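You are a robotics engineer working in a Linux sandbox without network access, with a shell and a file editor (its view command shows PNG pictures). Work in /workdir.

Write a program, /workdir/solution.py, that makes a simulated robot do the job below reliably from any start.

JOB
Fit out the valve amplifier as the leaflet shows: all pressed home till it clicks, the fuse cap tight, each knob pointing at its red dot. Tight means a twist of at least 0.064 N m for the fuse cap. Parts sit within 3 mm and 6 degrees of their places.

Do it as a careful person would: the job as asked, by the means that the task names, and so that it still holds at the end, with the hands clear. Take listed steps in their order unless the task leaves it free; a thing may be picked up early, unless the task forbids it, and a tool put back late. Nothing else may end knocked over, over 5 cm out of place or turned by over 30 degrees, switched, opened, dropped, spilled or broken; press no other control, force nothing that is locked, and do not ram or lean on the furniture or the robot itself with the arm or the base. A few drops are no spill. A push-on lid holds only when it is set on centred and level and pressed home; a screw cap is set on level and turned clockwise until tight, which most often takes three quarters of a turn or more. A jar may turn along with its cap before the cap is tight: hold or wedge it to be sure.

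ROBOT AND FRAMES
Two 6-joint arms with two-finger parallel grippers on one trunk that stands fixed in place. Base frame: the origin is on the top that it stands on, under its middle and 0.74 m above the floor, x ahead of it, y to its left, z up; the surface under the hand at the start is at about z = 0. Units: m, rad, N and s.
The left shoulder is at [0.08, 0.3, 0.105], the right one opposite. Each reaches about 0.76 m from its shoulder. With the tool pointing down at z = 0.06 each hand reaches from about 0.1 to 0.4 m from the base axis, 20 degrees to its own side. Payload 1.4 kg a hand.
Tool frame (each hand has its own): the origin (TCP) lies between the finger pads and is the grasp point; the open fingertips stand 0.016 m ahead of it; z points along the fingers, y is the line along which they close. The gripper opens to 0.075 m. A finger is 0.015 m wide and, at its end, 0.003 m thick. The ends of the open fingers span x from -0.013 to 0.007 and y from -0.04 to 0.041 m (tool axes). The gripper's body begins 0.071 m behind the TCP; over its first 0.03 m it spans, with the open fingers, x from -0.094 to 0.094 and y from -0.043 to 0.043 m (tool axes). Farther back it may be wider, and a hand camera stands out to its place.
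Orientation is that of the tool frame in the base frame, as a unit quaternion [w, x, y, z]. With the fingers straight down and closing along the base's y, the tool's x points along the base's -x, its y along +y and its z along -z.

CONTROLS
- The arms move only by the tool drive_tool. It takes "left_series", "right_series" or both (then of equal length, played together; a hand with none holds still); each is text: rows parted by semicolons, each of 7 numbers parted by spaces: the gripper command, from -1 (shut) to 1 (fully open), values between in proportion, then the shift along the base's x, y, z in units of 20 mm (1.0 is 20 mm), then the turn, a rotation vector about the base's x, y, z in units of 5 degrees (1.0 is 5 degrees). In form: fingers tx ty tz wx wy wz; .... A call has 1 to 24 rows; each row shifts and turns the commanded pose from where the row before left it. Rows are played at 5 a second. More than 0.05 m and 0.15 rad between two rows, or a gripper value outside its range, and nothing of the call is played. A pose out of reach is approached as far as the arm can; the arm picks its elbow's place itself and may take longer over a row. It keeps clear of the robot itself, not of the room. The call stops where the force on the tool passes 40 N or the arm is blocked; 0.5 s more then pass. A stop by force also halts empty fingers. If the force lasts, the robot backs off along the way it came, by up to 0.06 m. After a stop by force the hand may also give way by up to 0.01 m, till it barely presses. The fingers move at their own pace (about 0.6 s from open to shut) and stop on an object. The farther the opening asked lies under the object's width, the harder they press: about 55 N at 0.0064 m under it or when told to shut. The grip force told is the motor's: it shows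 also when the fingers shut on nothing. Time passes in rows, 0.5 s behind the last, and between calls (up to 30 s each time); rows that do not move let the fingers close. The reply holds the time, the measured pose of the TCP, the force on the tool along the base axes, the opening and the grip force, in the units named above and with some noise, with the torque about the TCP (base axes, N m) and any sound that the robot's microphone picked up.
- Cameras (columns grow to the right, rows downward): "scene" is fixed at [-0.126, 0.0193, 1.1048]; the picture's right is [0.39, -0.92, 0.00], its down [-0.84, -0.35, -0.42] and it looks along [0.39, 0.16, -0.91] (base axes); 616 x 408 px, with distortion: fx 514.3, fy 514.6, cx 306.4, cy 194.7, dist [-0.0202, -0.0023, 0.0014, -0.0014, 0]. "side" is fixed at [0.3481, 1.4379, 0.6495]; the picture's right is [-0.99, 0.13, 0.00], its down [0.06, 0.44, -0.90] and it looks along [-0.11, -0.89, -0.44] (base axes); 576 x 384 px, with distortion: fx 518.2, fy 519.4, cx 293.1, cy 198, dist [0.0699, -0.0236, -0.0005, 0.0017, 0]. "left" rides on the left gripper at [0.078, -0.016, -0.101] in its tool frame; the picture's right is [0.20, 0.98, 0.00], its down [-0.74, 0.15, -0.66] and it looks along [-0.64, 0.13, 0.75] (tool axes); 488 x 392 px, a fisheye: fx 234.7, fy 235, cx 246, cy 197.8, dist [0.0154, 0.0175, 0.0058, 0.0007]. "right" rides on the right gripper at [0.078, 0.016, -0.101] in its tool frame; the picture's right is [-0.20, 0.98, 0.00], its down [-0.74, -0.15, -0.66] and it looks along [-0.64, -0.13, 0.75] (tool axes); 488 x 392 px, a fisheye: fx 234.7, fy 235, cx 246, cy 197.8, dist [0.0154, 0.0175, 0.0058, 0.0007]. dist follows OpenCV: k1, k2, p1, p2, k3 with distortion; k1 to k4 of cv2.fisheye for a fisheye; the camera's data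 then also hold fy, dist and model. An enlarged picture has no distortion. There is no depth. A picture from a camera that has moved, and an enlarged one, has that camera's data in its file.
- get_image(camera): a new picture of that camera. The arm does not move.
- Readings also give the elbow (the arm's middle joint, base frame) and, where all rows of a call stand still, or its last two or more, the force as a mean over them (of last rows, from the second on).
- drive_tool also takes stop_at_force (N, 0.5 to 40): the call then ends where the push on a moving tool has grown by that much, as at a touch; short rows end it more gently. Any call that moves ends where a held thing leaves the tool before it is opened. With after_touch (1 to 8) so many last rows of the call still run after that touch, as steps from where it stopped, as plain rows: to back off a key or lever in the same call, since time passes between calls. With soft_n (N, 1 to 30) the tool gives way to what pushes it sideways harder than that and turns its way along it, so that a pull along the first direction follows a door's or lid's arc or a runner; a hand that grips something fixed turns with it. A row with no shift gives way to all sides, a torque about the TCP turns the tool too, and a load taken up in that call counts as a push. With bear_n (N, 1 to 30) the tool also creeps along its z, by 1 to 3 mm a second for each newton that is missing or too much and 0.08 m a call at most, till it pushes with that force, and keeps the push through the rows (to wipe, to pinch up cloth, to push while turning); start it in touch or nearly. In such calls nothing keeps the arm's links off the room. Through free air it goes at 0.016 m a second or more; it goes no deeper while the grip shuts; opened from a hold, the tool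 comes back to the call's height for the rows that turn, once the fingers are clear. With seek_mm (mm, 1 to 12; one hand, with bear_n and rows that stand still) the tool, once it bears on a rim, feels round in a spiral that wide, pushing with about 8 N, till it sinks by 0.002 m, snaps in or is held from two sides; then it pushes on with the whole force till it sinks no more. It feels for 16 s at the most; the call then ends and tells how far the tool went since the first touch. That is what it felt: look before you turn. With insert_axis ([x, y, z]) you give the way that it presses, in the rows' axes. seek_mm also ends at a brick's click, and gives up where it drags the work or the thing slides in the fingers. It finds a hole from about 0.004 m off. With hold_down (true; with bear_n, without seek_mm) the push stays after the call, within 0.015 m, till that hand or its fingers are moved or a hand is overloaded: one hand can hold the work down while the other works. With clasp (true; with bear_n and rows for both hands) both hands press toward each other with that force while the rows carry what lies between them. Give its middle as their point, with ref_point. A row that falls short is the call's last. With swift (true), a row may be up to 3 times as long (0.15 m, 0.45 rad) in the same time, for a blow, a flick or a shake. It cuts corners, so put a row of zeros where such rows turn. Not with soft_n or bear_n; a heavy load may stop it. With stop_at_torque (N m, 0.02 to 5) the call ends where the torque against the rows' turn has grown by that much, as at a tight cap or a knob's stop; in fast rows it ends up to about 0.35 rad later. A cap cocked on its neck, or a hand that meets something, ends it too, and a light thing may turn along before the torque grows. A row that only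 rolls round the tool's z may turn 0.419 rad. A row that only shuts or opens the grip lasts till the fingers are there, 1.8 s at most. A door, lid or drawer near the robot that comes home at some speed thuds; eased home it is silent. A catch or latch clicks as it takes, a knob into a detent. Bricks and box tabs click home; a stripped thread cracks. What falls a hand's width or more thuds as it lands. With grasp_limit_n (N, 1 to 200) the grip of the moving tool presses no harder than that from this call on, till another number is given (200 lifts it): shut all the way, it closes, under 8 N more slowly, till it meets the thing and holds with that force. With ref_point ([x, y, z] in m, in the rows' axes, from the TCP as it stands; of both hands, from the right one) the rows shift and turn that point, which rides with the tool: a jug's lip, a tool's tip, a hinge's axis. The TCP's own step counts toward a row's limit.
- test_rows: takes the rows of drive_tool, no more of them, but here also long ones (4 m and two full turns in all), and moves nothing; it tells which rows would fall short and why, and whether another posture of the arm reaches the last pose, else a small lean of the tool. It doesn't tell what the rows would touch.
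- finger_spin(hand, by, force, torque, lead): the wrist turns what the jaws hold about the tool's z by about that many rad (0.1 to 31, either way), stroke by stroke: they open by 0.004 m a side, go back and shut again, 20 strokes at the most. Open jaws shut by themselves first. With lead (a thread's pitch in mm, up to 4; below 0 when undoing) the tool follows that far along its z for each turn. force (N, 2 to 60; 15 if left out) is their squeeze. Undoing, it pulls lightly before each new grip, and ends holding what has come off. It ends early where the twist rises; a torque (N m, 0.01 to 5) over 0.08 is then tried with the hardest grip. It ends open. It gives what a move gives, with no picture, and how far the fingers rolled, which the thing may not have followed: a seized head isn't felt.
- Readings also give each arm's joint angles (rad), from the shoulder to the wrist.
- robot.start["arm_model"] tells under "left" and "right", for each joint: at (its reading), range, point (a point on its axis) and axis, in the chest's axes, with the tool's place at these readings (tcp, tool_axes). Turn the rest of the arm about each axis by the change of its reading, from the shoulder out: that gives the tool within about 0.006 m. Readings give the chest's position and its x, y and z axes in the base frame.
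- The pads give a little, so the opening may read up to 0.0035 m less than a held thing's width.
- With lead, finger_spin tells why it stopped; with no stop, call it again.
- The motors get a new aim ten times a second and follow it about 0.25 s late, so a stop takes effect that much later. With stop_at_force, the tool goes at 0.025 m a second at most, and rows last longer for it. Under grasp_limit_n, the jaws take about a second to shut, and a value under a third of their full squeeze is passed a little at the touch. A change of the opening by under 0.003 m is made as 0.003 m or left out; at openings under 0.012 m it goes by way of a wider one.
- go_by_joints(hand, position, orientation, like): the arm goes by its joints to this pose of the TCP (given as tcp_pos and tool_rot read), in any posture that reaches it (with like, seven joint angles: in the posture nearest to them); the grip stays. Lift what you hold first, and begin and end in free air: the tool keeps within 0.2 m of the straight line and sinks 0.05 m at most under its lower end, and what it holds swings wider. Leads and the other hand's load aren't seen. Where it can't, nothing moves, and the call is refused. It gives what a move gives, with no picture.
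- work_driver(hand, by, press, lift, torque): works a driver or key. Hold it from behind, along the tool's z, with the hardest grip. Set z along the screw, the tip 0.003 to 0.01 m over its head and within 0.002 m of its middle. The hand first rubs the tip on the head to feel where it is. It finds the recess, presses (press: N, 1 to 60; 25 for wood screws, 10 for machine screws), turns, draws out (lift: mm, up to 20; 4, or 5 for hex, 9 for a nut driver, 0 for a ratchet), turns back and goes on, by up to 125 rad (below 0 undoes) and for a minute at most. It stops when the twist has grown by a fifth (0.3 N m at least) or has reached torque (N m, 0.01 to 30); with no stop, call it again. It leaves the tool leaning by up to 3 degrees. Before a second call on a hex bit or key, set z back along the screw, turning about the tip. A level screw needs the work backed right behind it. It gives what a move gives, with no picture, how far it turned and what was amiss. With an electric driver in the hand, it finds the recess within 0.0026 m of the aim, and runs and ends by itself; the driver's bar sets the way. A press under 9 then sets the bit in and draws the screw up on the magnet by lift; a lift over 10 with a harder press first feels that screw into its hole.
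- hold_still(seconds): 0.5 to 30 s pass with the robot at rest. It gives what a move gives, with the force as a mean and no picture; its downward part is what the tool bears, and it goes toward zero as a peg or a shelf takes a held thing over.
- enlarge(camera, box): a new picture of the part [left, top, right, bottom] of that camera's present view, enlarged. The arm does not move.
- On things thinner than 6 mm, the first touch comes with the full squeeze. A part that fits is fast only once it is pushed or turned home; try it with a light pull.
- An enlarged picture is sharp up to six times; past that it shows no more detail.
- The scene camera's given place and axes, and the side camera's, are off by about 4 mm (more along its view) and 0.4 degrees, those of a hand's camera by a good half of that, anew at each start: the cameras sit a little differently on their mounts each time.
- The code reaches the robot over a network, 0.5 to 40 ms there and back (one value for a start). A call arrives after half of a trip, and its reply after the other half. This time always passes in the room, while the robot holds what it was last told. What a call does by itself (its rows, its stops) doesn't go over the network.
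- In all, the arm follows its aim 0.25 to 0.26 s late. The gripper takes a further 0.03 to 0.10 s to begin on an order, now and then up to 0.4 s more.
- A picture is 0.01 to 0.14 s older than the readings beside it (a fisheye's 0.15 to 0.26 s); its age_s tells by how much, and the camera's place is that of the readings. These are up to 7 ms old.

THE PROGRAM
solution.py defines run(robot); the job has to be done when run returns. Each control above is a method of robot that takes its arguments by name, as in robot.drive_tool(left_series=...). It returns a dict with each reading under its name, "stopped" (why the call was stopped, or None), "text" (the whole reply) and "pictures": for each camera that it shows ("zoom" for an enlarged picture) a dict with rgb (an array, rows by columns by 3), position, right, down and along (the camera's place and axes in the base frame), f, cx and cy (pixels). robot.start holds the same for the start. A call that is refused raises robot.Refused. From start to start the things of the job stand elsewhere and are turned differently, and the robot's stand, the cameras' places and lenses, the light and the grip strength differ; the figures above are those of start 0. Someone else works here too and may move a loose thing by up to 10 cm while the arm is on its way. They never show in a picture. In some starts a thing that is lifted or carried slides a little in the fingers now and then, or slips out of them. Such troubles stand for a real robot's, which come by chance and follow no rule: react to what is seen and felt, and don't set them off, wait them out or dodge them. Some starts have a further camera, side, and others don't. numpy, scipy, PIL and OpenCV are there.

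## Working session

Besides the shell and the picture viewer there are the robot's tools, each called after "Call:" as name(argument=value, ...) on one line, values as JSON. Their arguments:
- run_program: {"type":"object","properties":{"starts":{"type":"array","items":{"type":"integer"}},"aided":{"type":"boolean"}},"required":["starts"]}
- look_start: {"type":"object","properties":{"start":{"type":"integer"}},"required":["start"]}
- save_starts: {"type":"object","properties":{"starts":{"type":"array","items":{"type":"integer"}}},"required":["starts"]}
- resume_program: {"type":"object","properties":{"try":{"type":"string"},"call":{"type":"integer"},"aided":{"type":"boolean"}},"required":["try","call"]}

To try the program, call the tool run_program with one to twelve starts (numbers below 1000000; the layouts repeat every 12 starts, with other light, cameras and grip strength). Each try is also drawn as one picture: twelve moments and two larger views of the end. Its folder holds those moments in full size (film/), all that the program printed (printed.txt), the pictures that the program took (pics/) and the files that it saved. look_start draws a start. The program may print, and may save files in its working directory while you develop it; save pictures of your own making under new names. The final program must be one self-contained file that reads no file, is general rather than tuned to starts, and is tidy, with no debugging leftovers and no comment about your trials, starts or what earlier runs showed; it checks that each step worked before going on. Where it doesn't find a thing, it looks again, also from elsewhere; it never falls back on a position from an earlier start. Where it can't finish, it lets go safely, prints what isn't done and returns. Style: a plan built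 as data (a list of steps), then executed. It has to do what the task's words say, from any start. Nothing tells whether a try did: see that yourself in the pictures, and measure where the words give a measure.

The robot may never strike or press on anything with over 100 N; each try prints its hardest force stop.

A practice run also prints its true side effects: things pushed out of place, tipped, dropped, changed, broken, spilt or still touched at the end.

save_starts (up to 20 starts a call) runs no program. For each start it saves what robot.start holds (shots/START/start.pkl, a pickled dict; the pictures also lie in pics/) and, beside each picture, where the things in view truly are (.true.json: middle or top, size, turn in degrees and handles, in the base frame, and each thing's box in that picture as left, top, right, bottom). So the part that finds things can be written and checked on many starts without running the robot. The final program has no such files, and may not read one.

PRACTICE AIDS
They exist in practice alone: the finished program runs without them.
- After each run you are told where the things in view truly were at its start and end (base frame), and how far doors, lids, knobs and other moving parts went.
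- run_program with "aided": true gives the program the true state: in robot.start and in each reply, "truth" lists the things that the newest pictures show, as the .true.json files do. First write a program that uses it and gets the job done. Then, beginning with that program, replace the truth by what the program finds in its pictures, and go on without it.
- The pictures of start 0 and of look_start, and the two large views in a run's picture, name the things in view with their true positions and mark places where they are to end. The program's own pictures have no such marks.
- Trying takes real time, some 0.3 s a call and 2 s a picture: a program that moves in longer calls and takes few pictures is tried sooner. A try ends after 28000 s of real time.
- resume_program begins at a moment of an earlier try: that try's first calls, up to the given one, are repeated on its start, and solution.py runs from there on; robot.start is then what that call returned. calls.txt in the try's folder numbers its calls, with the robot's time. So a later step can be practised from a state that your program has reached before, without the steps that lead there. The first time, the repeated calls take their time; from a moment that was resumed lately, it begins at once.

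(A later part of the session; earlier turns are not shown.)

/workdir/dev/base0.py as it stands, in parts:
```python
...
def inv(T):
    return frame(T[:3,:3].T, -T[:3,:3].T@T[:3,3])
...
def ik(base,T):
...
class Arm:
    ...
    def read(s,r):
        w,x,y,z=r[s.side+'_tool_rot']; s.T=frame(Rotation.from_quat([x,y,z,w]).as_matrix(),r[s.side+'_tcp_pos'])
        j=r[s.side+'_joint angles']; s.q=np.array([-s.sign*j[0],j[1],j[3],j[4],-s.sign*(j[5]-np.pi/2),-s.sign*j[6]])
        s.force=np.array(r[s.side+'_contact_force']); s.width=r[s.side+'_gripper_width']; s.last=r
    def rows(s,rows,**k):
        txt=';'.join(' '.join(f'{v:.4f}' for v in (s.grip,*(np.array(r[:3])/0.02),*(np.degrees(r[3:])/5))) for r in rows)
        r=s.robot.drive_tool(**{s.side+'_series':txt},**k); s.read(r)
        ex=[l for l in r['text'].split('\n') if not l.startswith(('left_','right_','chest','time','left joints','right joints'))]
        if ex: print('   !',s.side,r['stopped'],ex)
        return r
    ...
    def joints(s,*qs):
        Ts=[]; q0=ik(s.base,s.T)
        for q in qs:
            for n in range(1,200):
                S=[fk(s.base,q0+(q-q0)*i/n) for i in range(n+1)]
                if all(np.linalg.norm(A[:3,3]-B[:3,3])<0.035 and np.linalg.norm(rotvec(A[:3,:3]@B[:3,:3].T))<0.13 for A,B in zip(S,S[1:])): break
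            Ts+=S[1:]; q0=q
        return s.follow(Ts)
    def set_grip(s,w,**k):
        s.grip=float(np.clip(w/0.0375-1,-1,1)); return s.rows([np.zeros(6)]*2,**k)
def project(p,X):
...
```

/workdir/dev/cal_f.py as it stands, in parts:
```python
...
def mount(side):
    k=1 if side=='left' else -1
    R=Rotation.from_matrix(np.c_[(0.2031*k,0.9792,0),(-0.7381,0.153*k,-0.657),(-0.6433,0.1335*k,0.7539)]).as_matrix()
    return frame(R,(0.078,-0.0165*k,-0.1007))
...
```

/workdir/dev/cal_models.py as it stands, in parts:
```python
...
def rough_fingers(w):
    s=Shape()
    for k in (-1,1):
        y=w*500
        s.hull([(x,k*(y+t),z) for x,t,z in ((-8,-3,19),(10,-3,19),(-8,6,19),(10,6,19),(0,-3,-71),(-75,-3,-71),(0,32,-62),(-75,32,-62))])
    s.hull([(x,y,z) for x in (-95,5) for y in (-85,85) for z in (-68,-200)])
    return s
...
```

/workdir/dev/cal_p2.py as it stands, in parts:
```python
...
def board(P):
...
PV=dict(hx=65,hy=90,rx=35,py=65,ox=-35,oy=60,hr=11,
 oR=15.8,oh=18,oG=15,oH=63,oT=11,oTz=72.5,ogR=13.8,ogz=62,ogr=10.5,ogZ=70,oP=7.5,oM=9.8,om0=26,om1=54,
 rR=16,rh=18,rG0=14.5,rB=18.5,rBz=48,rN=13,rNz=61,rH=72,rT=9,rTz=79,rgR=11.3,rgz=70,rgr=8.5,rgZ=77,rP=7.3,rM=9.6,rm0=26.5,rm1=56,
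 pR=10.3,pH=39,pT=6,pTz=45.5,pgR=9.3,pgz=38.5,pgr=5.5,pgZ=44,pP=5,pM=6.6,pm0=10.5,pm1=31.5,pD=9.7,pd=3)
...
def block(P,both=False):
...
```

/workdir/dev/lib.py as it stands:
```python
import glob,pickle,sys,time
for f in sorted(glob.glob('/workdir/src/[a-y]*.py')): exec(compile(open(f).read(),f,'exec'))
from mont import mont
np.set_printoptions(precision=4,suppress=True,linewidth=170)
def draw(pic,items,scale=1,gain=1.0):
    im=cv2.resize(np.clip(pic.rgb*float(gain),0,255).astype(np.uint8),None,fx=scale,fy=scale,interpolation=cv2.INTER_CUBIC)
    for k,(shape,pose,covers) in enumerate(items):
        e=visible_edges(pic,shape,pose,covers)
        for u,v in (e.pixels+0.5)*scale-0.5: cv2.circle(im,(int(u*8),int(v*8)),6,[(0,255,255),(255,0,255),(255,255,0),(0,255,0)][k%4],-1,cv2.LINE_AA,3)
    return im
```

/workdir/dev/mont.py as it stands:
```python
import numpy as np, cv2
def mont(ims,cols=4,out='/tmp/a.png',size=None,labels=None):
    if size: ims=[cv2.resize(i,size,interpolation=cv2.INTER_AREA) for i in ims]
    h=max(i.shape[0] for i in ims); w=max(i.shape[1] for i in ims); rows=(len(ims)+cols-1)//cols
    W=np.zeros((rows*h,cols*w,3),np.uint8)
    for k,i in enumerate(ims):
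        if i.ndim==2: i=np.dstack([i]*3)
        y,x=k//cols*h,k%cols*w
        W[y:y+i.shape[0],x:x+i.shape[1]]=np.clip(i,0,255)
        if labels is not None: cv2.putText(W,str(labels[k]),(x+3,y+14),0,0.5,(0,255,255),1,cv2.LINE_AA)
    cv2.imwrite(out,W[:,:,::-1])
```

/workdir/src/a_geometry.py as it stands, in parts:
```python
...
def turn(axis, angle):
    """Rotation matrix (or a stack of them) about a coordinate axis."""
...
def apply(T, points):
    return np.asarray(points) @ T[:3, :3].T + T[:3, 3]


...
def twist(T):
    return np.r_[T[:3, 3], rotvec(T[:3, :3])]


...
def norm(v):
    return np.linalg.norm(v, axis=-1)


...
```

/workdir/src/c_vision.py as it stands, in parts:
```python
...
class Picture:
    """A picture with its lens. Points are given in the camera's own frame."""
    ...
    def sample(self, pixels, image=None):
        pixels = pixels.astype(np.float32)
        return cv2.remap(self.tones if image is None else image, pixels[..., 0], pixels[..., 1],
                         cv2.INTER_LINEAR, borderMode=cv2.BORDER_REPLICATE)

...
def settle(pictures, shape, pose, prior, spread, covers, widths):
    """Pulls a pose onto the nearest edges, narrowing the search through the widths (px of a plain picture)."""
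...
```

View /tmp/a.png

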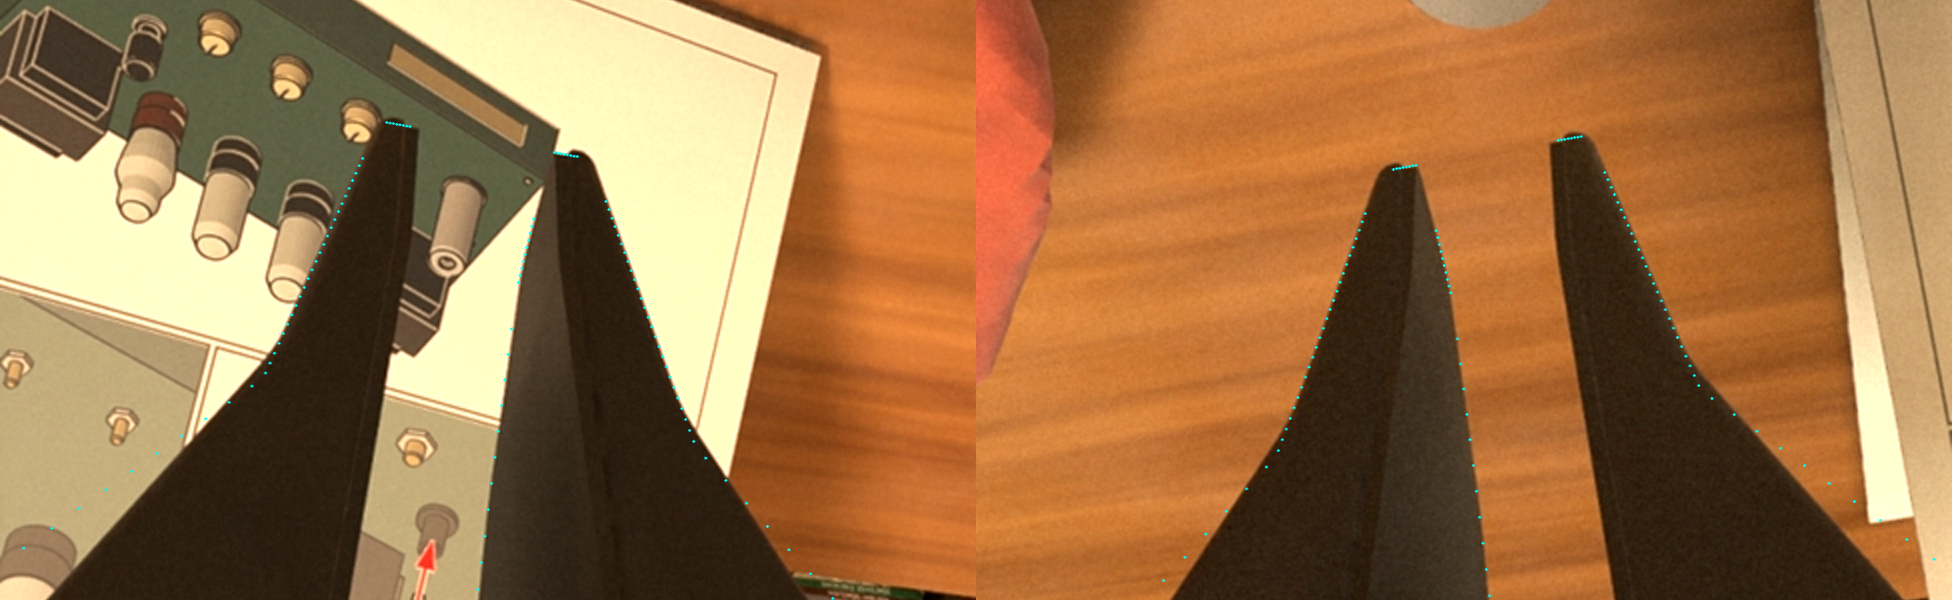

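```bash
cd /workdir/dev && cat > an1.py <<'E'
from cal_p2 import *
from cal_f import mount
import base0
MO={(9,'left'):(-4.14,3.49,3.27),(9,'right'):(2.21,.53,-3.29),(18,'left'):(-.87,2.49,1.79),(18,'right'):(2.23,-1.51,-5.26),(8,'left'):(-2.73,-.23,5.77),(8,'right'):(.93,-2.15,.59),(4,'left'):(1.95,.68,-1.48),(4,'right'):(.56,-1.5,-1.38)}
poses=pickle.load(open('/tmp/posesP.pkl','rb')); LL={st:pickle.load(open(f'../runs/008_start{st}/log.pkl','rb')) for st in (9,18,8,4)}
PB=pickle.load(open('/tmp/PB.pkl','rb')); PV=pickle.load(open('/tmp/PV.pkl','rb'))
for st,i,o,pose,sh in poses:
    if sh<0.3: continue
    l=LL[st][i]; pics=[Picture(p) for p in l['pics']]; M=mount(l['side']); M[:3,3]+=np.array(MO[st,l['side']])*MM
    S=board(PB) if o=='B' else block(PV,st==8)
    f=settle(pics,S,pose,pose,np.diag([1e-4]*3+[1e-2]*3),[(rough_fingers(0.075),inv(M),0)],(1,0.7,0.5,0.5))
    T=LL[st][0][o]@inv(f.pose)@inv(M); base=np.array([0.06,0.3 if l['side']=='left' else -0.3,0.105])
    q=base0.ik(base,T)
    print(st,l['side'][0],o,round(f.share,2),l['q'].round(2),'dq deg',((q-l['q'])/DEG).round(1),((base0.ik(base,l['T'])-l['q'])/DEG).round(1))
E
python an1.py
```

```text
9 l V 0.64 [-0.9   0.04  1.68  1.26  0.1   0.52] dq deg [ 1.8  3.4 -2.5  4.3 -2.8  3.2] [-0.   0.  -0.  -0.  -0.1 -0. ]
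9 l V 0.63 [-0.66 -0.26  2.01  1.05  0.37  0.81] dq deg [ 1.3  4.  -2.   3.7 -2.5  2.9] [-0.1  0.   0.   0.  -0.1 -0. ]
9 r B 0.66 [-0.88  0.38  1.35  1.41 -0.01 -0.01] dq deg [-1.3  0.8 -0.8 -0.2 -2.1  2.6] [ 0.  -0.1 -0.  -0.   0.1  0. ]
9 r B 0.68 [-0.91  0.09  1.67  1.21 -0.09 -0.51] dq deg [-1.3  0.8 -0.4 -0.2 -2.3  2.6] [ 0.   0.  -0.1  0.   0.   0.1]
9 r B 0.65 [-0.85  0.09  1.68  1.2   0.09  0.52] dq deg [-1.5  0.6 -0.4 -0.2 -2.3  2.5] [ 0.  -0.1 -0.   0.1  0.  -0.1]
9 r B 0.67 [-0.88 -0.31  2.1   0.9   0.01  0.01] dq deg [-1.7  0.5 -0.1 -0.5 -2.8  2.6] [-0.1  0.  -0.1 -0.  -0.1 -0. ]
9 r B 0.66 [-1.14 -0.22  2.03  0.98 -0.37 -0.8 ] dq deg [-1.6  1.2 -0.3 -0.2 -2.7  2.6] [-0.  -0.1  0.1 -0.1  0.  -0. ]
9 r B 0.67 [-0.62 -0.21  2.02  0.98  0.37  0.79] dq deg [-1.7  0.   0.1 -0.7 -2.5  2.5] [ 0.1 -0.   0.1  0.   0.  -0. ]
9 r B 0.69 [-0.87 -0.73  2.45  0.63  0.01  0.  ] dq deg [-2.4  0.5  0.2 -0.6 -3.4  2.8] [-0. -0. -0. -0. -0.  0.]
9 r V 0.54 [ 1.06  0.38  1.26  1.34 -0.09 -0.52] dq deg [ 0.4 -0.3  1.5 -0.7  0.6  4. ] [-0.  -0.   0.  -0.1 -0.1 -0.1]
9 r V 0.52 [1.11 0.38 1.25 1.33 0.1  0.52] dq deg [ 0.4 -0.3  1.7 -0.6  0.6  4. ] [0.1 0.  0.  0.1 0.1 0.1]
9 r V 0.53 [ 1.09 -0.04  1.82  0.91  0.    0.01] dq deg [ 0.7 -0.3  1.2 -0.1  0.7  3.6] [ 0.   0.  -0.   0.1 -0.  -0.1]
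9 r V 0.47 [ 0.88  0.04  1.74  0.99 -0.35 -0.74] dq deg [ 0.3 -0.6  1.2 -0.2  0.6  3.6] [-0.1  0.1 -0.1  0.2 -0.1 -0.1]
9 r V 0.52 [1.29 0.04 1.74 0.99 0.35 0.73] dq deg [ 0.6  0.   1.3 -0.1  0.6  4. ] [-0.   0.1 -0.1  0.2  0.   0.1]
9 r V 0.5 [ 1.09 -0.42  2.26  0.5   0.01  0.01] dq deg [ 0.7 -0.6  1.   0.3  0.7  3.1] [ 0.  -0.  -0.   0.1  0.1  0. ]
18 l B 0.7 [-1.1   0.3   1.4   1.26 -0.1  -0.51] dq deg [-0.6  1.  -0.3  0.5 -2.7  0.1] [ 0.1 -0.  -0.1  0.   0.   0. ]
18 l B 0.69 [-1.04  0.31  1.42  1.24  0.1   0.52] dq deg [-0.7  1.3 -0.7  1.  -2.7  0.1] [-0.  -0.   0.   0.1 -0.1  0. ]
18 l B 0.72 [-1.07 -0.09  1.93  0.86  0.   -0.  ] dq deg [-0.4  1.  -0.   0.4 -2.5  0.4] [ 0.   0.  -0.1  0.1  0.   0. ]
18 l B 0.69 [-1.29 -0.01  1.86  0.93 -0.37 -0.75] dq deg [-0.5  0.9  0.4 -0.1 -2.6  0.6] [-0.1 -0.  -0.  -0.  -0.   0. ]
18 l B 0.71 [-0.86 -0.    1.85  0.94  0.35  0.74] dq deg [-0.7  1.1 -0.6  0.9 -2.6  0.2] [-0.  -0.  -0.1  0.   0.   0. ]
18 l B 0.7 [-1.07 -0.48  2.35  0.47  0.01  0.01] dq deg [-0.1  1.   0.2  0.1 -1.9  0.9] [-0.  -0.1 -0.  -0.  -0.  -0.1]
18 l V 0.53 [ 0.93  0.32  1.36  1.45 -0.01 -0.01] dq deg [-0.2  0.4  0.4  0.3 -0.2 -0.2] [ 0.1  0.1 -0.1  0.1 -0.  -0. ]
18 l V 0.55 [ 0.9   0.05  1.66  1.26 -0.09 -0.52] dq deg [-0.2  0.2  0.6  0.4 -0.3 -0.3] [0.1 0.  0.  0.  0.1 0.1]
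18 l V 0.56 [0.97 0.03 1.67 1.26 0.1  0.52] dq deg [-0.4  0.3  0.5  0.5 -0.3 -0.3] [ 0.   0.  -0.   0.1  0.1  0.2]
18 l V 0.55 [ 0.93 -0.37  2.08  0.98  0.    0.  ] dq deg [-0.2  0.2  0.6  0.5 -0.2 -0.6] [-0.1 -0.  -0.   0.  -0.  -0. ]
18 l V 0.45 [ 0.65 -0.27  2.02  1.06 -0.38 -0.82] dq deg [-0.5  0.   0.4  0.4 -0.6 -0.6] [-0.  -0.1 -0.  -0.   0.   0. ]
18 l V 0.56 [ 1.21 -0.26  2.    1.06  0.37  0.81] dq deg [-0.4  0.4  0.7  0.6 -0.3 -0.5] [-0.  -0.   0.   0.1 -0.   0. ]
18 l V 0.52 [ 0.95 -0.79  2.41  0.72  0.02  0.01] dq deg [-0.3  0.1  0.7  0.4 -0.6 -1.1] [-0.   0.1 -0.   0.  -0.   0. ]
18 r B 0.73 [ 0.97  0.36  1.38  1.4  -0.   -0.  ] dq deg [ 1.4 -0.   0.8 -1.   2.4  0.7] [-0.  -0.1  0.  -0.   0.   0. ]
18 r B 0.72 [ 0.94  0.08  1.68  1.21 -0.1  -0.52] dq deg [ 1.7 -0.1  0.8 -1.   2.7  0.7] [ 0.1  0.1 -0.   0.1  0.1 -0. ]
18 r B 0.72 [0.99 0.07 1.7  1.2  0.09 0.52] dq deg [ 1.5  0.   0.6 -0.7  2.6  0.7] [ 0.1 -0.1  0.1 -0.1  0.1  0. ]
18 r B 0.73 [ 0.97 -0.33  2.12  0.9   0.01  0.01] dq deg [ 2.3 -0.   0.6 -0.7  3.2  0.8] [ 0.1  0.1 -0.1  0.   0.1  0.1]
18 r B 0.7 [ 0.7  -0.22  2.04  0.99 -0.37 -0.8 ] dq deg [ 1.7 -0.9  1.  -1.2  2.8  0.8] [-0.1  0.  -0.1  0.2 -0.1 -0. ]
18 r B 0.72 [ 1.23 -0.23  2.05  0.98  0.37  0.8 ] dq deg [ 1.9  0.6  0.2 -0.2  2.9  0.9] [ 0.1  0.1 -0.2  0.2  0.1  0.1]
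18 r B 0.7 [ 0.97 -0.75  2.45  0.64  0.01  0.  ] dq deg [ 3.1 -0.1  0.6 -0.5  4.1  0.7] [-0.1 -0.1  0.1 -0.  -0.1  0.1]
8 l V 0.49 [ 0.24 -0.09  1.83  1.4  -0.   -0.  ] dq deg [ 0.2  0.7 -0.5  0.7  2.1  2.9] [-0.  -0.  -0.   0.   0.  -0.1]
8 l V 0.48 [ 0.19 -0.36  2.    1.33 -0.1  -0.54] dq deg [ 0.5  0.6 -0.   0.5  2.1  2.9] [ 0.  -0.1  0.1  0.  -0.1 -0. ]
8 l V 0.51 [ 0.3  -0.36  2.01  1.32  0.1   0.55] dq deg [-0.1  0.6 -0.1  0.4  1.9  2.7] [-0.2 -0.1 -0.1  0.  -0.1 -0.1]
8 l V 0.5 [ 0.25 -0.79  2.26  1.22  0.01  0.01] dq deg [-0.3  0.3  0.4  0.1  1.6  2.3] [-0.   0.1 -0.1  0.1  0.1  0.1]
8 l V 0.49 [-0.27 -0.62  2.2   1.33 -0.45 -1.06] dq deg [0.7 0.8 0.1 0.2 1.9 3.3] [ 0.   0.1 -0.2  0.1  0.1  0.1]
8 l V 0.52 [ 0.74 -0.62  2.19  1.32  0.44  1.04] dq deg [-0.9  0.1  0.5 -0.2  1.9  1.6] [ 0.  0.  0.  0.  0. -0.]
8 r B 0.67 [0.2  0.14 1.64 1.35 0.01 0.01] dq deg [-0.1  4.1 -3.9  4.4  0.2  0.6] [ 0.   0.  -0.   0.1 -0.  -0. ]
8 r B 0.7 [ 0.16 -0.12  1.88  1.22 -0.1  -0.52] dq deg [ 0.1  3.9 -2.6  3.3  0.2  0.6] [-0.   0.  -0.  -0.  -0.1  0. ]
8 r B 0.71 [ 0.23 -0.13  1.89  1.21  0.11  0.53] dq deg [-0.5  3.9 -2.5  3.3  0.1  0.3] [ 0.  -0.   0.  -0.   0.   0.1]
8 r B 0.68 [ 0.2  -0.54  2.24  1.    0.   -0.  ] dq deg [-0.1  4.1 -1.   1.5  0.1  0.4] [-0.   0.  -0.1  0.1 -0.   0. ]
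8 r B 0.7 [-0.15 -0.41  2.17  1.08 -0.4  -0.87] dq deg [ 1.7  3.6 -1.3  1.4  0.7  2.3] [ 0.   0.  -0.1  0.   0.  -0.1]
8 r B 0.67 [ 0.53 -0.42  2.16  1.09  0.4   0.88] dq deg [-2.1  3.6 -1.   1.3 -0.4 -1.6] [ 0. -0.  0.  0.  0. -0.]
4 l B 0.71 [-1.03  0.32  1.38  1.25 -0.1  -0.52] dq deg [1.  0.1 0.9 0.2 2.  2.4] [-0.   0.  -0.   0.1 -0.   0. ]
4 l B 0.7 [-0.97  0.33  1.39  1.24  0.09  0.51] dq deg [0.9 0.4 0.4 0.7 1.9 2.4] [-0.  -0.1  0.1 -0.  -0.  -0. ]
4 l B 0.72 [-0.99 -0.07  1.91  0.86  0.01  0.  ] dq deg [1.4 0.1 0.7 0.5 2.3 2.7] [ 0.   0.1 -0.1  0.1  0.1  0. ]
4 l B 0.71 [-1.21  0.    1.84  0.93 -0.36 -0.75] dq deg [ 1.3 -0.2  1.4 -0.2  2.3  2.8] [-0.   0.1 -0.2  0.1 -0.  -0. ]
4 l B 0.71 [-0.79  0.01  1.83  0.94  0.35  0.74] dq deg [1.2 0.5 0.1 1.  2.2 2.7] [ 0.1 -0.1  0.   0.   0.1  0. ]
4 l B 0.71 [-0.99 -0.45  2.33  0.46  0.01  0.01] dq deg [1.9 0.2 0.7 0.6 3.1 3.2] [ 0. -0. -0.  0.  0.  0.]
4 l V 0.54 [ 1.07  0.22  1.5   1.43  0.   -0.  ] dq deg [ 0.9  0.7 -0.2  0.4  3.7  1.6] [ 0.1  0.  -0.   0.   0.   0.1]
4 l V 0.58 [ 1.04 -0.06  1.77  1.26 -0.1  -0.52] dq deg [1.1 0.6 0.1 0.4 3.9 1.5] [-0.  -0.1  0.1 -0.   0.   0. ]
4 l V 0.58 [ 1.11 -0.07  1.78  1.25  0.1   0.52] dq deg [1.  0.7 0.  0.4 3.7 1.6] [ 0.   0.  -0.1  0.1  0.   0. ]
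4 l V 0.56 [ 1.08 -0.48  2.14  1.03  0.01  0.  ] dq deg [1.3 0.6 0.3 0.1 3.9 1.3] [-0.  -0.1  0.  -0.  -0.1 -0.1]
4 l V 0.56 [ 0.76 -0.36  2.07  1.1  -0.39 -0.85] dq deg [1.1 0.3 0.3 0.1 3.8 1.5] [-0.  -0.   0.   0.1  0.  -0. ]
4 l V 0.59 [ 1.38 -0.36  2.07  1.1   0.38  0.84] dq deg [0.7 0.7 0.4 0.1 3.7 1.1] [ 0.1 -0.  -0.   0.1  0.1  0. ]
4 r B 0.65 [0.92 0.46 1.23 1.44 0.   0.  ] dq deg [-0.1 -0.2  0.7 -0.3  0.3  1.4] [-0.   0.1 -0.2  0.1 -0.  -0.1]
4 r B 0.62 [ 0.89  0.18  1.57  1.22 -0.1  -0.51] dq deg [ 0.2 -0.   0.4 -0.   0.3  1.4] [ 0.1  0.  -0.   0.1  0.1  0. ]
4 r B 0.62 [0.94 0.16 1.59 1.21 0.1  0.52] dq deg [-0.  -0.2  0.5  0.   0.3  1.3] [ 0.   0.1 -0.1  0.1 -0.1 -0. ]
4 r B 0.65 [ 0.92 -0.23  2.05  0.87  0.    0.  ] dq deg [ 0.3 -0.2  0.4  0.1  0.5  1.3] [-0.   0.  -0.1  0.1  0.   0. ]
4 r B 0.62 [ 0.67 -0.14  1.96  0.96 -0.37 -0.78] dq deg [ 0.1 -0.2  0.3 -0.1  0.4  1.3] [-0.1 -0.1  0.  -0.1 -0.1  0. ]
4 r B 0.62 [ 1.15 -0.14  1.97  0.96  0.36  0.77] dq deg [0.1 0.1 0.4 0.2 0.4 1.4] [0.  0.  0.  0.  0.  0.1]
4 r B 0.64 [ 0.93 -0.64  2.42  0.56  0.02  0.  ] dq deg [ 0.5 -0.3  0.3  0.3  0.7  1.1] [-0.1 -0.1  0.   0.1 -0.1  0. ]
```

```bash
cd /workdir/dev && python - <<'E'
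s=open('an1.py').read()
s=s[:s.index("    q=base0.ik")]+"""    d=twist(inv(l['T'])@T); R=l['T'][:3,:3]; Z=turn(2,-l['q'][0])@R
    OUT.append((st,l['side'],o,l['q'],l['T'],T))
    print(st,l['side'][0],o,l['q'].round(1),'tool',(d[:3]/MM).round(1),(d[3:]/DEG).round(1),'arm',(Z@d[:3]/MM).round(1),(Z@d[3:]/DEG).round(1))
pickle.dump(OUT,open('/tmp/err.pkl','wb'))
"""
s=s.replace("for st,i,o,pose,sh","OUT=[]\nfor st,i,o,pose,sh")
open('an1.py','w').write(s)
E
python an1.py | sed 's/  */ /g'
```

```text
9 l V [-0.9 0. 1.7 1.3 0.1 0.5] tool [15. 13.2 1. ] [0.1 5.9 1. ] arm [-5.9 18.7 -4. ] [ 3. 5. -1.]
9 l V [-0.7 -0.3 2. 1.1 0.4 0.8] tool [15.9 7.6 2.3] [ 1.6 5.3 -0.3] arm [-2.5 14.8 -9.6] [ 3.1 4.6 -0.5]
9 r B [-0.9 0.4 1.4 1.4 -0. -0. ] tool [-3.9 0.8 2.1] [-2.2 0.1 3.8] arm [ 3.9 0.9 -2. ] [ 2.2 0.1 -3.8]
9 r B [-0.9 0.1 1.7 1.2 -0.1 -0.5] tool [-2.1 0.6 2.6] [-1.9 -1. 3.9] arm [ 2. 1.8 -2.2] [ 2.8 0.4 -3.4]
9 r B [-0.9 0.1 1.7 1.2 0.1 0.5] tool [-3.2 2.4 1.9] [-1.7 1.2 4.1] arm [ 4.2 0.4 -1.2] [ 2.7 -0.2 -3.7]
9 r B [-0.9 -0.3 2.1 0.9 0. 0. ] tool [-1.3 2.3 2.1] [-1.9 0.1 4.2] arm [ 2.2 2.3 -1.4] [ 3.6 0. -2.9]
9 r B [-1.1 -0.2 2. 1. -0.4 -0.8] tool [-1. 0.1 2.6] [-1.7 -1.4 4.3] arm [ 1.3 1.7 -1.8] [ 3.4 1.8 -3. ]
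9 r B [-0.6 -0.2 2. 1. 0.4 0.8] tool [-1.4 2.7 2. ] [-1.3 1.4 4.2] arm [ 3.5 0.2 -1.1] [ 3.2 -1.4 -3.1]
9 r B [-0.9 -0.7 2.4 0.6 0. 0. ] tool [-0. 2.2 2.4] [-1.7 0.2 4.5] arm [ 1.8 2.2 -1.7] [ 4.4 0.1 -1.9]
9 r V [ 1.1 0.4 1.3 1.3 -0.1 -0.5] tool [2.8 5.5 4.2] [0.2 0.9 3.6] arm [-4.4 3.8 -4.7] [-0. 1. -3.6]
9 r V [1.1 0.4 1.3 1.3 0.1 0.5] tool [4.2 1.6 4.7] [0.7 0.3 3.5] arm [-1.9 3. -5.4] [ 0.2 0.3 -3.6]
9 r V [ 1.1 -0. 1.8 0.9 0. 0. ] tool [5.6 4.4 2.1] [0.5 0.6 3.1] arm [-4.1 4.4 -4.4] [ 0.9 0.6 -3. ]
9 r V [ 0.9 0. 1.7 1. -0.4 -0.7] tool [3.4 5.9 1.4] [0.2 0.5 3.4] arm [-5.8 2.4 -2.9] [ 0.6 1.4 -3.1]
9 r V [1.3 0. 1.7 1. 0.4 0.7] tool [6.7 1.1 3.7] [0.8 0.3 3. ] arm [-2.1 3.7 -6.4] [ 0.7 -0.3 -3.1]
9 r V [ 1.1 -0.4 2.3 0.5 0. 0. ] tool [ 6.6 3.9 -0.1] [0.2 0.6 2.6] arm [-4.7 3.9 -4.6] [ 1.7 0.6 -1.9]
18 l B [-1.1 0.3 1.4 1.3 -0.1 -0.5] tool [-0.1 3.4 5.2] [-2.9 -0.2 1. ] arm [-0.7 3.5 -5.1] [ 2.7 1.3 -0.4]
18 l B [-1. 0.3 1.4 1.2 0.1 0.5] tool [3. 2.9 3.9] [-1.4 2.6 0.6] arm [-0.5 3.6 -4.4] [ 2.6 1.5 -0.3]
18 l B [-1.1 -0.1 1.9 0.9 0. -0. ] tool [3.6 5.4 4.2] [-2.4 1.4 0.8] arm [-1.4 5.4 -5.4] [2.5 1.4 0.2]
18 l B [-1.3 -0. 1.9 0.9 -0.4 -0.8] tool [0.1 5. 6.1] [-2.5 -1. 1.4] arm [-1.7 5.6 -5.3] [2.6 1.4 0. ]
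18 l B [-0.9 -0. 1.8 0.9 0.4 0.7] tool [5.3 2.1 2.9] [-0.7 2.8 0.4] arm [-0.8 3.8 -5.1] [2.6 1.4 0. ]
18 l B [-1.1 -0.5 2.3 0.5 0. 0. ] tool [5.6 5.8 4.1] [-1.8 1.4 1.1] arm [-0.8 5.8 -6.9] [2.1 1.4 0.6]
18 l V [ 0.9 0.3 1.4 1.5 -0. -0. ] tool [ 2.6 -0.8 3.3] [-0.2 1.1 0.1] arm [-2.6 -0.8 -3.3] [ 0.2 1.1 -0.1]
18 l V [ 0.9 0. 1.7 1.3 -0.1 -0.5] tool [3.7 1.2 2.7] [-0.8 0.8 -0. ] arm [-3.3 -0.6 -3.4] [0.3 1.1 0.2]
18 l V [1. 0. 1.7 1.3 0.1 0.5] tool [ 3.3 -3. 3.2] [ 0.4 1.3 -0.2] arm [-3.8 -1.3 -3.8] [0.3 1.3 0.1]
18 l V [ 0.9 -0.4 2.1 1. 0. 0. ] tool [ 5.5 -0.3 2.3] [-0.1 1.3 -0.5] arm [-3.9 -0.2 -4.4] [-0.1 1.3 0.5]
18 l V [ 0.7 -0.3 2. 1.1 -0.4 -0.8] tool [3.2 1.8 1.3] [-0.8 0.1 0.2] arm [-2.8 -0.5 -2.6] [0.4 0.7 0.3]
18 l V [ 1.2 -0.3 2. 1.1 0.4 0.8] tool [ 4.9 -4.6 4. ] [ 1.1 1.3 -0.9] arm [-5. -1. -5.9] [0.1 1.9 0.2]
18 l V [ 0.9 -0.8 2.4 0.7 0. 0. ] tool [ 6.8 -0.5 2. ] [-0.3 1.2 -1. ] arm [-3.4 -0.4 -6.2] [-0.4 1.2 0.9]
18 r B [ 1. 0.4 1.4 1.4 -0. -0. ] tool [-1.5 1.6 3.6] [ 2.4 -0.3 -0.8] arm [ 1.5 1.6 -3.6] [-2.4 -0.3 0.8]
18 r B [ 0.9 0.1 1.7 1.2 -0.1 -0.5] tool [-1.2 0.4 2.6] [ 2.2 0.8 -0.8] arm [ 1.2 1.2 -2.3] [-2.4 -0.5 0.4]
18 r B [1. 0.1 1.7 1.2 0.1 0.5] tool [0.3 0.8 3.3] [ 1.9 -1.2 -0.7] arm [ 0.7 0.6 -3.3] [-2.3 -0. 0.3]
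18 r B [ 1. -0.3 2.1 0.9 0. 0. ] tool [0.6 1.1 2. ] [ 2.1 -0.4 -1.3] arm [ 0.4 1.1 -2. ] [-2.5 -0.3 0.2]
18 r B [ 0.7 -0.2 2. 1. -0.4 -0.8] tool [0.7 0.5 2. ] [ 1.9 1.2 -1.2] arm [-0.1 0.6 -2. ] [-2.4 -0.9 0.1]
18 r B [ 1.2 -0.2 2. 1. 0.4 0.8] tool [1.3 0.9 2.4] [ 1.5 -1.6 -0.9] arm [ 0.8 0.6 -2.7] [-2.4 0.3 0.1]
18 r B [ 1. -0.8 2.5 0.6 0. 0. ] tool [1. 1.2 1.4] [ 1.9 -0.2 -1.6] arm [ 0.3 1.2 -1.7] [-2.5 -0.1 -0.2]
8 l V [ 0.2 -0.1 1.8 1.4 -0. -0. ] tool [ 0.7 -2.8 0.1] [2.1 1. 2.7] arm [-0.7 -2.8 -0.1] [-2.1 0.9 -2.7]
8 l V [ 0.2 -0.4 2. 1.3 -0.1 -0.5] tool [ 3.7 -1.3 0.5] [1.3 2. 2.6] arm [-2.4 -3. -1.2] [-1.7 1.3 -2.8]
8 l V [ 0.3 -0.4 2. 1.3 0.1 0.5] tool [-1.6 -3.5 2.2] [ 2.3 -0.2 2.6] arm [-0.2 -4. -1.9] [-1.6 0.8 -3. ]
8 l V [ 0.2 -0.8 2.3 1.2 0. 0. ] tool [ 2.4 -3.5 2.2] [1.7 0.7 2.5] arm [-1.2 -3.5 -3. ] [-0.4 0.7 -3. ]
8 l V [-0.3 -0.6 2.2 1.3 -0.4 -1.1] tool [5. 1.7 1.7] [-0.2 2.1 3.1] arm [-3.1 -2.4 -3.9] [-1.1 2.4 -2.6]
8 l V [ 0.7 -0.6 2.2 1.3 0.4 1. ] tool [-4.8 -3.8 4.1] [ 1.6 -1.5 2.3] arm [-0.5 -7.2 -1.3] [-1.5 -0.4 -2.8]
8 r B [0.2 0.1 1.6 1.3 0. 0. ] tool [ 0.3 -0.6 0.1] [0.3 4.5 0.6] arm [-0.3 -0.6 -0.1] [-0.3 4.5 -0.7]
8 r B [ 0.2 -0.1 1.9 1.2 -0.1 -0.5] tool [2.4 1. 3.1] [-2.1 4.1 1. ] arm [-2. -0. -3.5] [-0.2 4.7 -0.6]
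8 r B [ 0.2 -0.1 1.9 1.2 0.1 0.5] tool [ 1. -2.6 3.8] [2.5 4. 0.2] arm [-1.5 -2.1 -3.9] [-0. 4.6 -0.7]
8 r B [ 0.2 -0.5 2.2 1. 0. -0. ] tool [ 5.5 -0.5 7.9] [0.2 4.7 0.4] arm [-1.5 -0.5 -9.5] [ 0. 4.7 -0.5]
8 r B [-0.1 -0.4 2.2 1.1 -0.4 -0.9] tool [1.1 5. 7.6] [-3. 2.9 2.4] arm [-2.4 5.1 -7.2] [-0.1 4.7 -0.7]
8 r B [ 0.5 -0.4 2.2 1.1 0.4 0.9] tool [ 0.3 -6.7 9.3] [ 3.5 2.8 -1.2] arm [-2.9 -7.3 -8.3] [ 0.1 4.6 -0.6]
4 l B [-1. 0.3 1.4 1.3 -0.1 -0.5] tool [4.2 4.2 3.6] [1.1 2. 1.4] arm [-5.1 1.9 -4.4] [-1.6 1.4 -1.6]
4 l B [-1. 0.3 1.4 1.2 0.1 0.5] tool [4.6 0.2 3.6] [2.2 0.3 1.3] arm [-3.1 2.1 -4.4] [-1.5 1.2 -1.7]
4 l B [-1. -0.1 1.9 0.9 0. 0. ] tool [6.8 3.1 2.6] [1.7 1.2 1.4] arm [-5. 3.1 -5.3] [-0.9 1.2 -2. ]
4 l B [-1.2 0. 1.8 0.9 -0.4 -0.7] tool [6.8 6.7 4.9] [0.5 2.2 2. ] arm [-7.3 2. -7.6] [-1.3 1.9 -2. ]
4 l B [-0.8 0. 1.8 0.9 0.3 0.7] tool [ 4. -0.6 1.3] [ 2. -0.4 1.1] arm [-2.5 1.7 -3.1] [-1.1 0.6 -1.9]
4 l B [-1. -0.4 2.3 0.5 0. 0. ] tool [8.1 2.8 1.7] [1.9 1.4 1.8] arm [-4.4 2.8 -7. ] [-0. 1.4 -2.6]
4 l V [ 1.1 0.2 1.5 1.4 0. -0. ] tool [ 0.3 -5.3 1.9] [3.7 0.8 0.6] arm [-0.3 -5.3 -1.9] [-3.7 0.8 -0.6]
4 l V [ 1. -0.1 1.8 1.3 -0.1 -0.5] tool [ 4.5 -3.6 1.3] [2.6 2.8 0.5] arm [-1.7 -5.2 -2.1] [-3.6 1.2 -1. ]
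4 l V [ 1.1 -0.1 1.8 1.3 0.1 0.5] tool [-1.7 -5.1 3.7] [ 3.5 -1. 0.5] arm [-0.5 -5.5 -3.3] [-3.4 0.8 -1.2]
4 l V [ 1.1 -0.5 2.1 1. 0. 0. ] tool [ 2.8 -5.4 3. ] [3.4 1. 0.2] arm [-1.2 -5.5 -3.9] [-3. 1. -1.7]
4 l V [ 0.8 -0.4 2.1 1.1 -0.4 -0.8] tool [ 7. -2.1 1.3] [1.5 3.2 0.7] arm [-1.7 -5.7 -4.5] [-3.1 1.1 -1.4]
4 l V [ 1.4 -0.4 2.1 1.1 0.4 0.8] tool [-3.3 -5.4 4.9] [ 2.9 -2. 0.1] arm [-0.9 -7.4 -2.8] [-3.1 0.8 -1.5]
4 r B [0.9 0.5 1.2 1.4 0. 0. ] tool [ 1.4 -0. 2.1] [0.3 0.1 1.5] arm [-1.4 -0. -2.1] [-0.3 0.1 -1.5]
4 r B [ 0.9 0.2 1.6 1.2 -0.1 -0.5] tool [1.4 1.4 1.2] [0.1 0.3 1.3] arm [-1.7 0.7 -1.4] [-0. 0.3 -1.3]
4 r B [0.9 0.2 1.6 1.2 0.1 0.5] tool [ 1.7 -1.3 1.4] [0.5 0.1 1.4] arm [-1.9 -0.4 -1.7] [-0.1 0.2 -1.5]
4 r B [ 0.9 -0.2 2. 0.9 0. 0. ] tool [2.4 0.9 0.6] [0.4 0.2 1. ] arm [-1.9 0.9 -1.6] [ 0.1 0.2 -1. ]
4 r B [ 0.7 -0.1 2. 1. -0.4 -0.8] tool [1.3 1.6 0.2] [0.2 0.4 1.2] arm [-1.9 0.3 -0.8] [ 0. 0.6 -1.1]
4 r B [ 1.2 -0.1 2. 1. 0.4 0.8] tool [ 2.2 -1.3 1.4] [0.6 0.1 1. ] arm [-1.8 0.1 -2.3] [ 0.1 0.2 -1.2]
4 r B [ 0.9 -0.6 2.4 0.6 0. 0. ] tool [ 2.7 0.9 -0.1] [0.4 0.4 0.7] arm [-2. 1. -1.9] [ 0.2 0.3 -0.8]
```

```bash
cd /workdir && cat > dev/e3.py <<'E'
def run(robot):
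    a=Arm(robot,'left'); log=[]
    for q,w in (([0,0.1,1.2,1.5,0,0],0.075),([0,0.1,1.2,1.5,0,1.57],0.075),([0,0.1,1.2,1.5,0,1.57],0.03),([0,0.1,1.2,1.5,0,-1.57],0.03),([1.5,0.1,1.2,0.5,0,0],0.075),([1.5,0.1,1.2,0.5,0,0],0.03)):
        a.joints(np.array(q)); a.set_grip(w); a.rows([np.zeros(6)]*3)
        p=robot.get_image(camera='side')['pictures']['side']
        u,v=project(p,(a.T@[-0.02,0,-0.08,1])[:3])[0]; h=0.13*518/np.linalg.norm(a.T[:3,3]-p['position'])
        z=robot.enlarge(camera='side',box=[int(u-1.3*h),max(0,int(v-h)),int(u+1.3*h),int(v+h)])['pictures']['zoom']
        log.append(dict(pic=z,T=a.T,w=a.width))
    pickle.dump(log,open('log.pkl','wb'))
E
cat dev/base0.py dev/e3.py > solution.py
```

```text
(no output)
```

Call:
run_program(starts=[0], aided=true)

```text
start 0: the program ran to its end; ended at 31 s after 31 calls; force stops 0; side effects: band tee is still touched; picture: runs/009_start0/film.png
truly, at the start (base frame, m): valve amplifier chassis middle [0.293, 0.282, 0.057], turned -83.0 degrees; ceramic fuse middle [0.286, -0.048, 0.024], turned -59.0 degrees; output valve middle [0.137, 0.647, 0.015], turned -55.0 degrees; output valve middle [0.305, 0.585, 0.052], turned -90.0 degrees; rectifier valve middle [0.245, 0.515, 0.056], turned -90.0 degrees; preamp valve middle [0.18, 0.515, 0.042], turned -90.0 degrees; valve shield middle [0.309, 0.034, 0.052], turned -59.0 degrees; preamp valve middle [0.31, 0.515, 0.042], turned -90.0 degrees; valve shield middle [0.369, -0.065, 0.052], turned -59.0 degrees; pointer knob middle [0.203, -0.03, 0.029], turned -59.0 degrees; pointer knob middle [0.233, -0.08, 0.029], turned -59.0 degrees; pointer knob middle [0.263, -0.13, 0.029], turned -59.0 degrees; fuse cap middle [0.316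, -0.097, 0.033], turned -59.0 degrees; pilot lens middle [0.256, 0.002, 0.029], turned -59.0 degrees; red band t-shirt middle [0.377, -0.272, 0.037], its own corners (two of the hem, then the upper outer ends) [[0.436, -0.247, 0.001], [0.386, -0.294, 0.001], [0.271, -0.261, 0.006], [0.351, -0.232, 0.001]], the middle of its top edge [0.363, -0.255, 0.073], 17% lying open; amplifier leaflet middle [0.556, 0.133, 0.133], turned -84.0 degrees
truly, at the end (base frame, m): valve amplifier chassis middle [0.293, 0.282, 0.057], turned -83.0 degrees; ceramic fuse middle [0.286, -0.048, 0.024], turned -59.0 degrees; output valve middle [0.137, 0.647, 0.015], turned -55.0 degrees; output valve middle [0.305, 0.585, 0.052], turned -90.0 degrees; rectifier valve middle [0.245, 0.515, 0.056], turned -90.0 degrees; preamp valve middle [0.18, 0.515, 0.042], turned -90.0 degrees; valve shield middle [0.309, 0.034, 0.052], turned -59.0 degrees; preamp valve middle [0.31, 0.515, 0.042], turned -90.0 degrees; valve shield middle [0.369, -0.065, 0.052], turned -59.0 degrees; pointer knob middle [0.203, -0.03, 0.029], turned -59.0 degrees; pointer knob middle [0.233, -0.08, 0.029], turned -59.0 degrees; pointer knob middle [0.263, -0.13, 0.029], turned -59.0 degrees; fuse cap middle [0.316, -0.097, 0.033], turned -59.0 degrees; pilot lens middle [0.256, 0.002, 0.029], turned -59.0 degrees; red band t-shirt middle [0.377, -0.272, 0.037], its own corners (two of the hem, then the upper outer ends) [[0.436, -0.247, 0.001], [0.386, -0.294, 0.001], [0.271, -0.261, 0.006], [0.351, -0.232, 0.001]], the middle of its top edge [0.363, -0.255, 0.073], 17% lying open; amplifier parts board middle [0.286, -0.048, 0.01], turned -59.0 degrees
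```

```bash
cd /workdir/dev && cat > /tmp/v.py <<'E'
import sys; sys.path.insert(0,'/workdir/dev')
from lib import *
L=pickle.load(open('/workdir/runs/009_start0/log.pkl','rb'))
ims=[]
for k,l in enumerate(L):
    p=Picture(l['pic']); P=inv(p.pose)@l['T']
    # rectify on plane through tool
    if k in (1,2,3): g=np.stack(np.meshgrid([0.],np.arange(-120,120,0.5),np.arange(-230,40,0.5),indexing='ij'),-1)[0].transpose(1,0,2); g[...,0]=-30
    else: g=np.stack(np.meshgrid(np.arange(-120,120,0.5),[0.],np.arange(-230,40,0.5),indexing='ij'),-1)[:,0].transpose(1,0,2)
    im=p.sample(p.project(apply(P,g*MM)),p.rgb); im=np.clip(255*(im/255.)**0.6*1.1,0,255).astype(np.uint8).copy()
    if k>3: im=cv2.resize(np.clip(255*(p.rgb/255.)**0.6*1.1,0,255).astype(np.uint8),None,fx=0.83,fy=0.83)
    else:
      for x in range(-120,120,20):
        for z in range(-220,40,20): cv2.circle(im,((x+120)*2,(z+230)*2),2 if x==0 or z==0 else 1,(0,255,255),-1)
    ims.append(im)
mont(ims,3)
E
python /tmp/v.py
```

```text
(no output)
```

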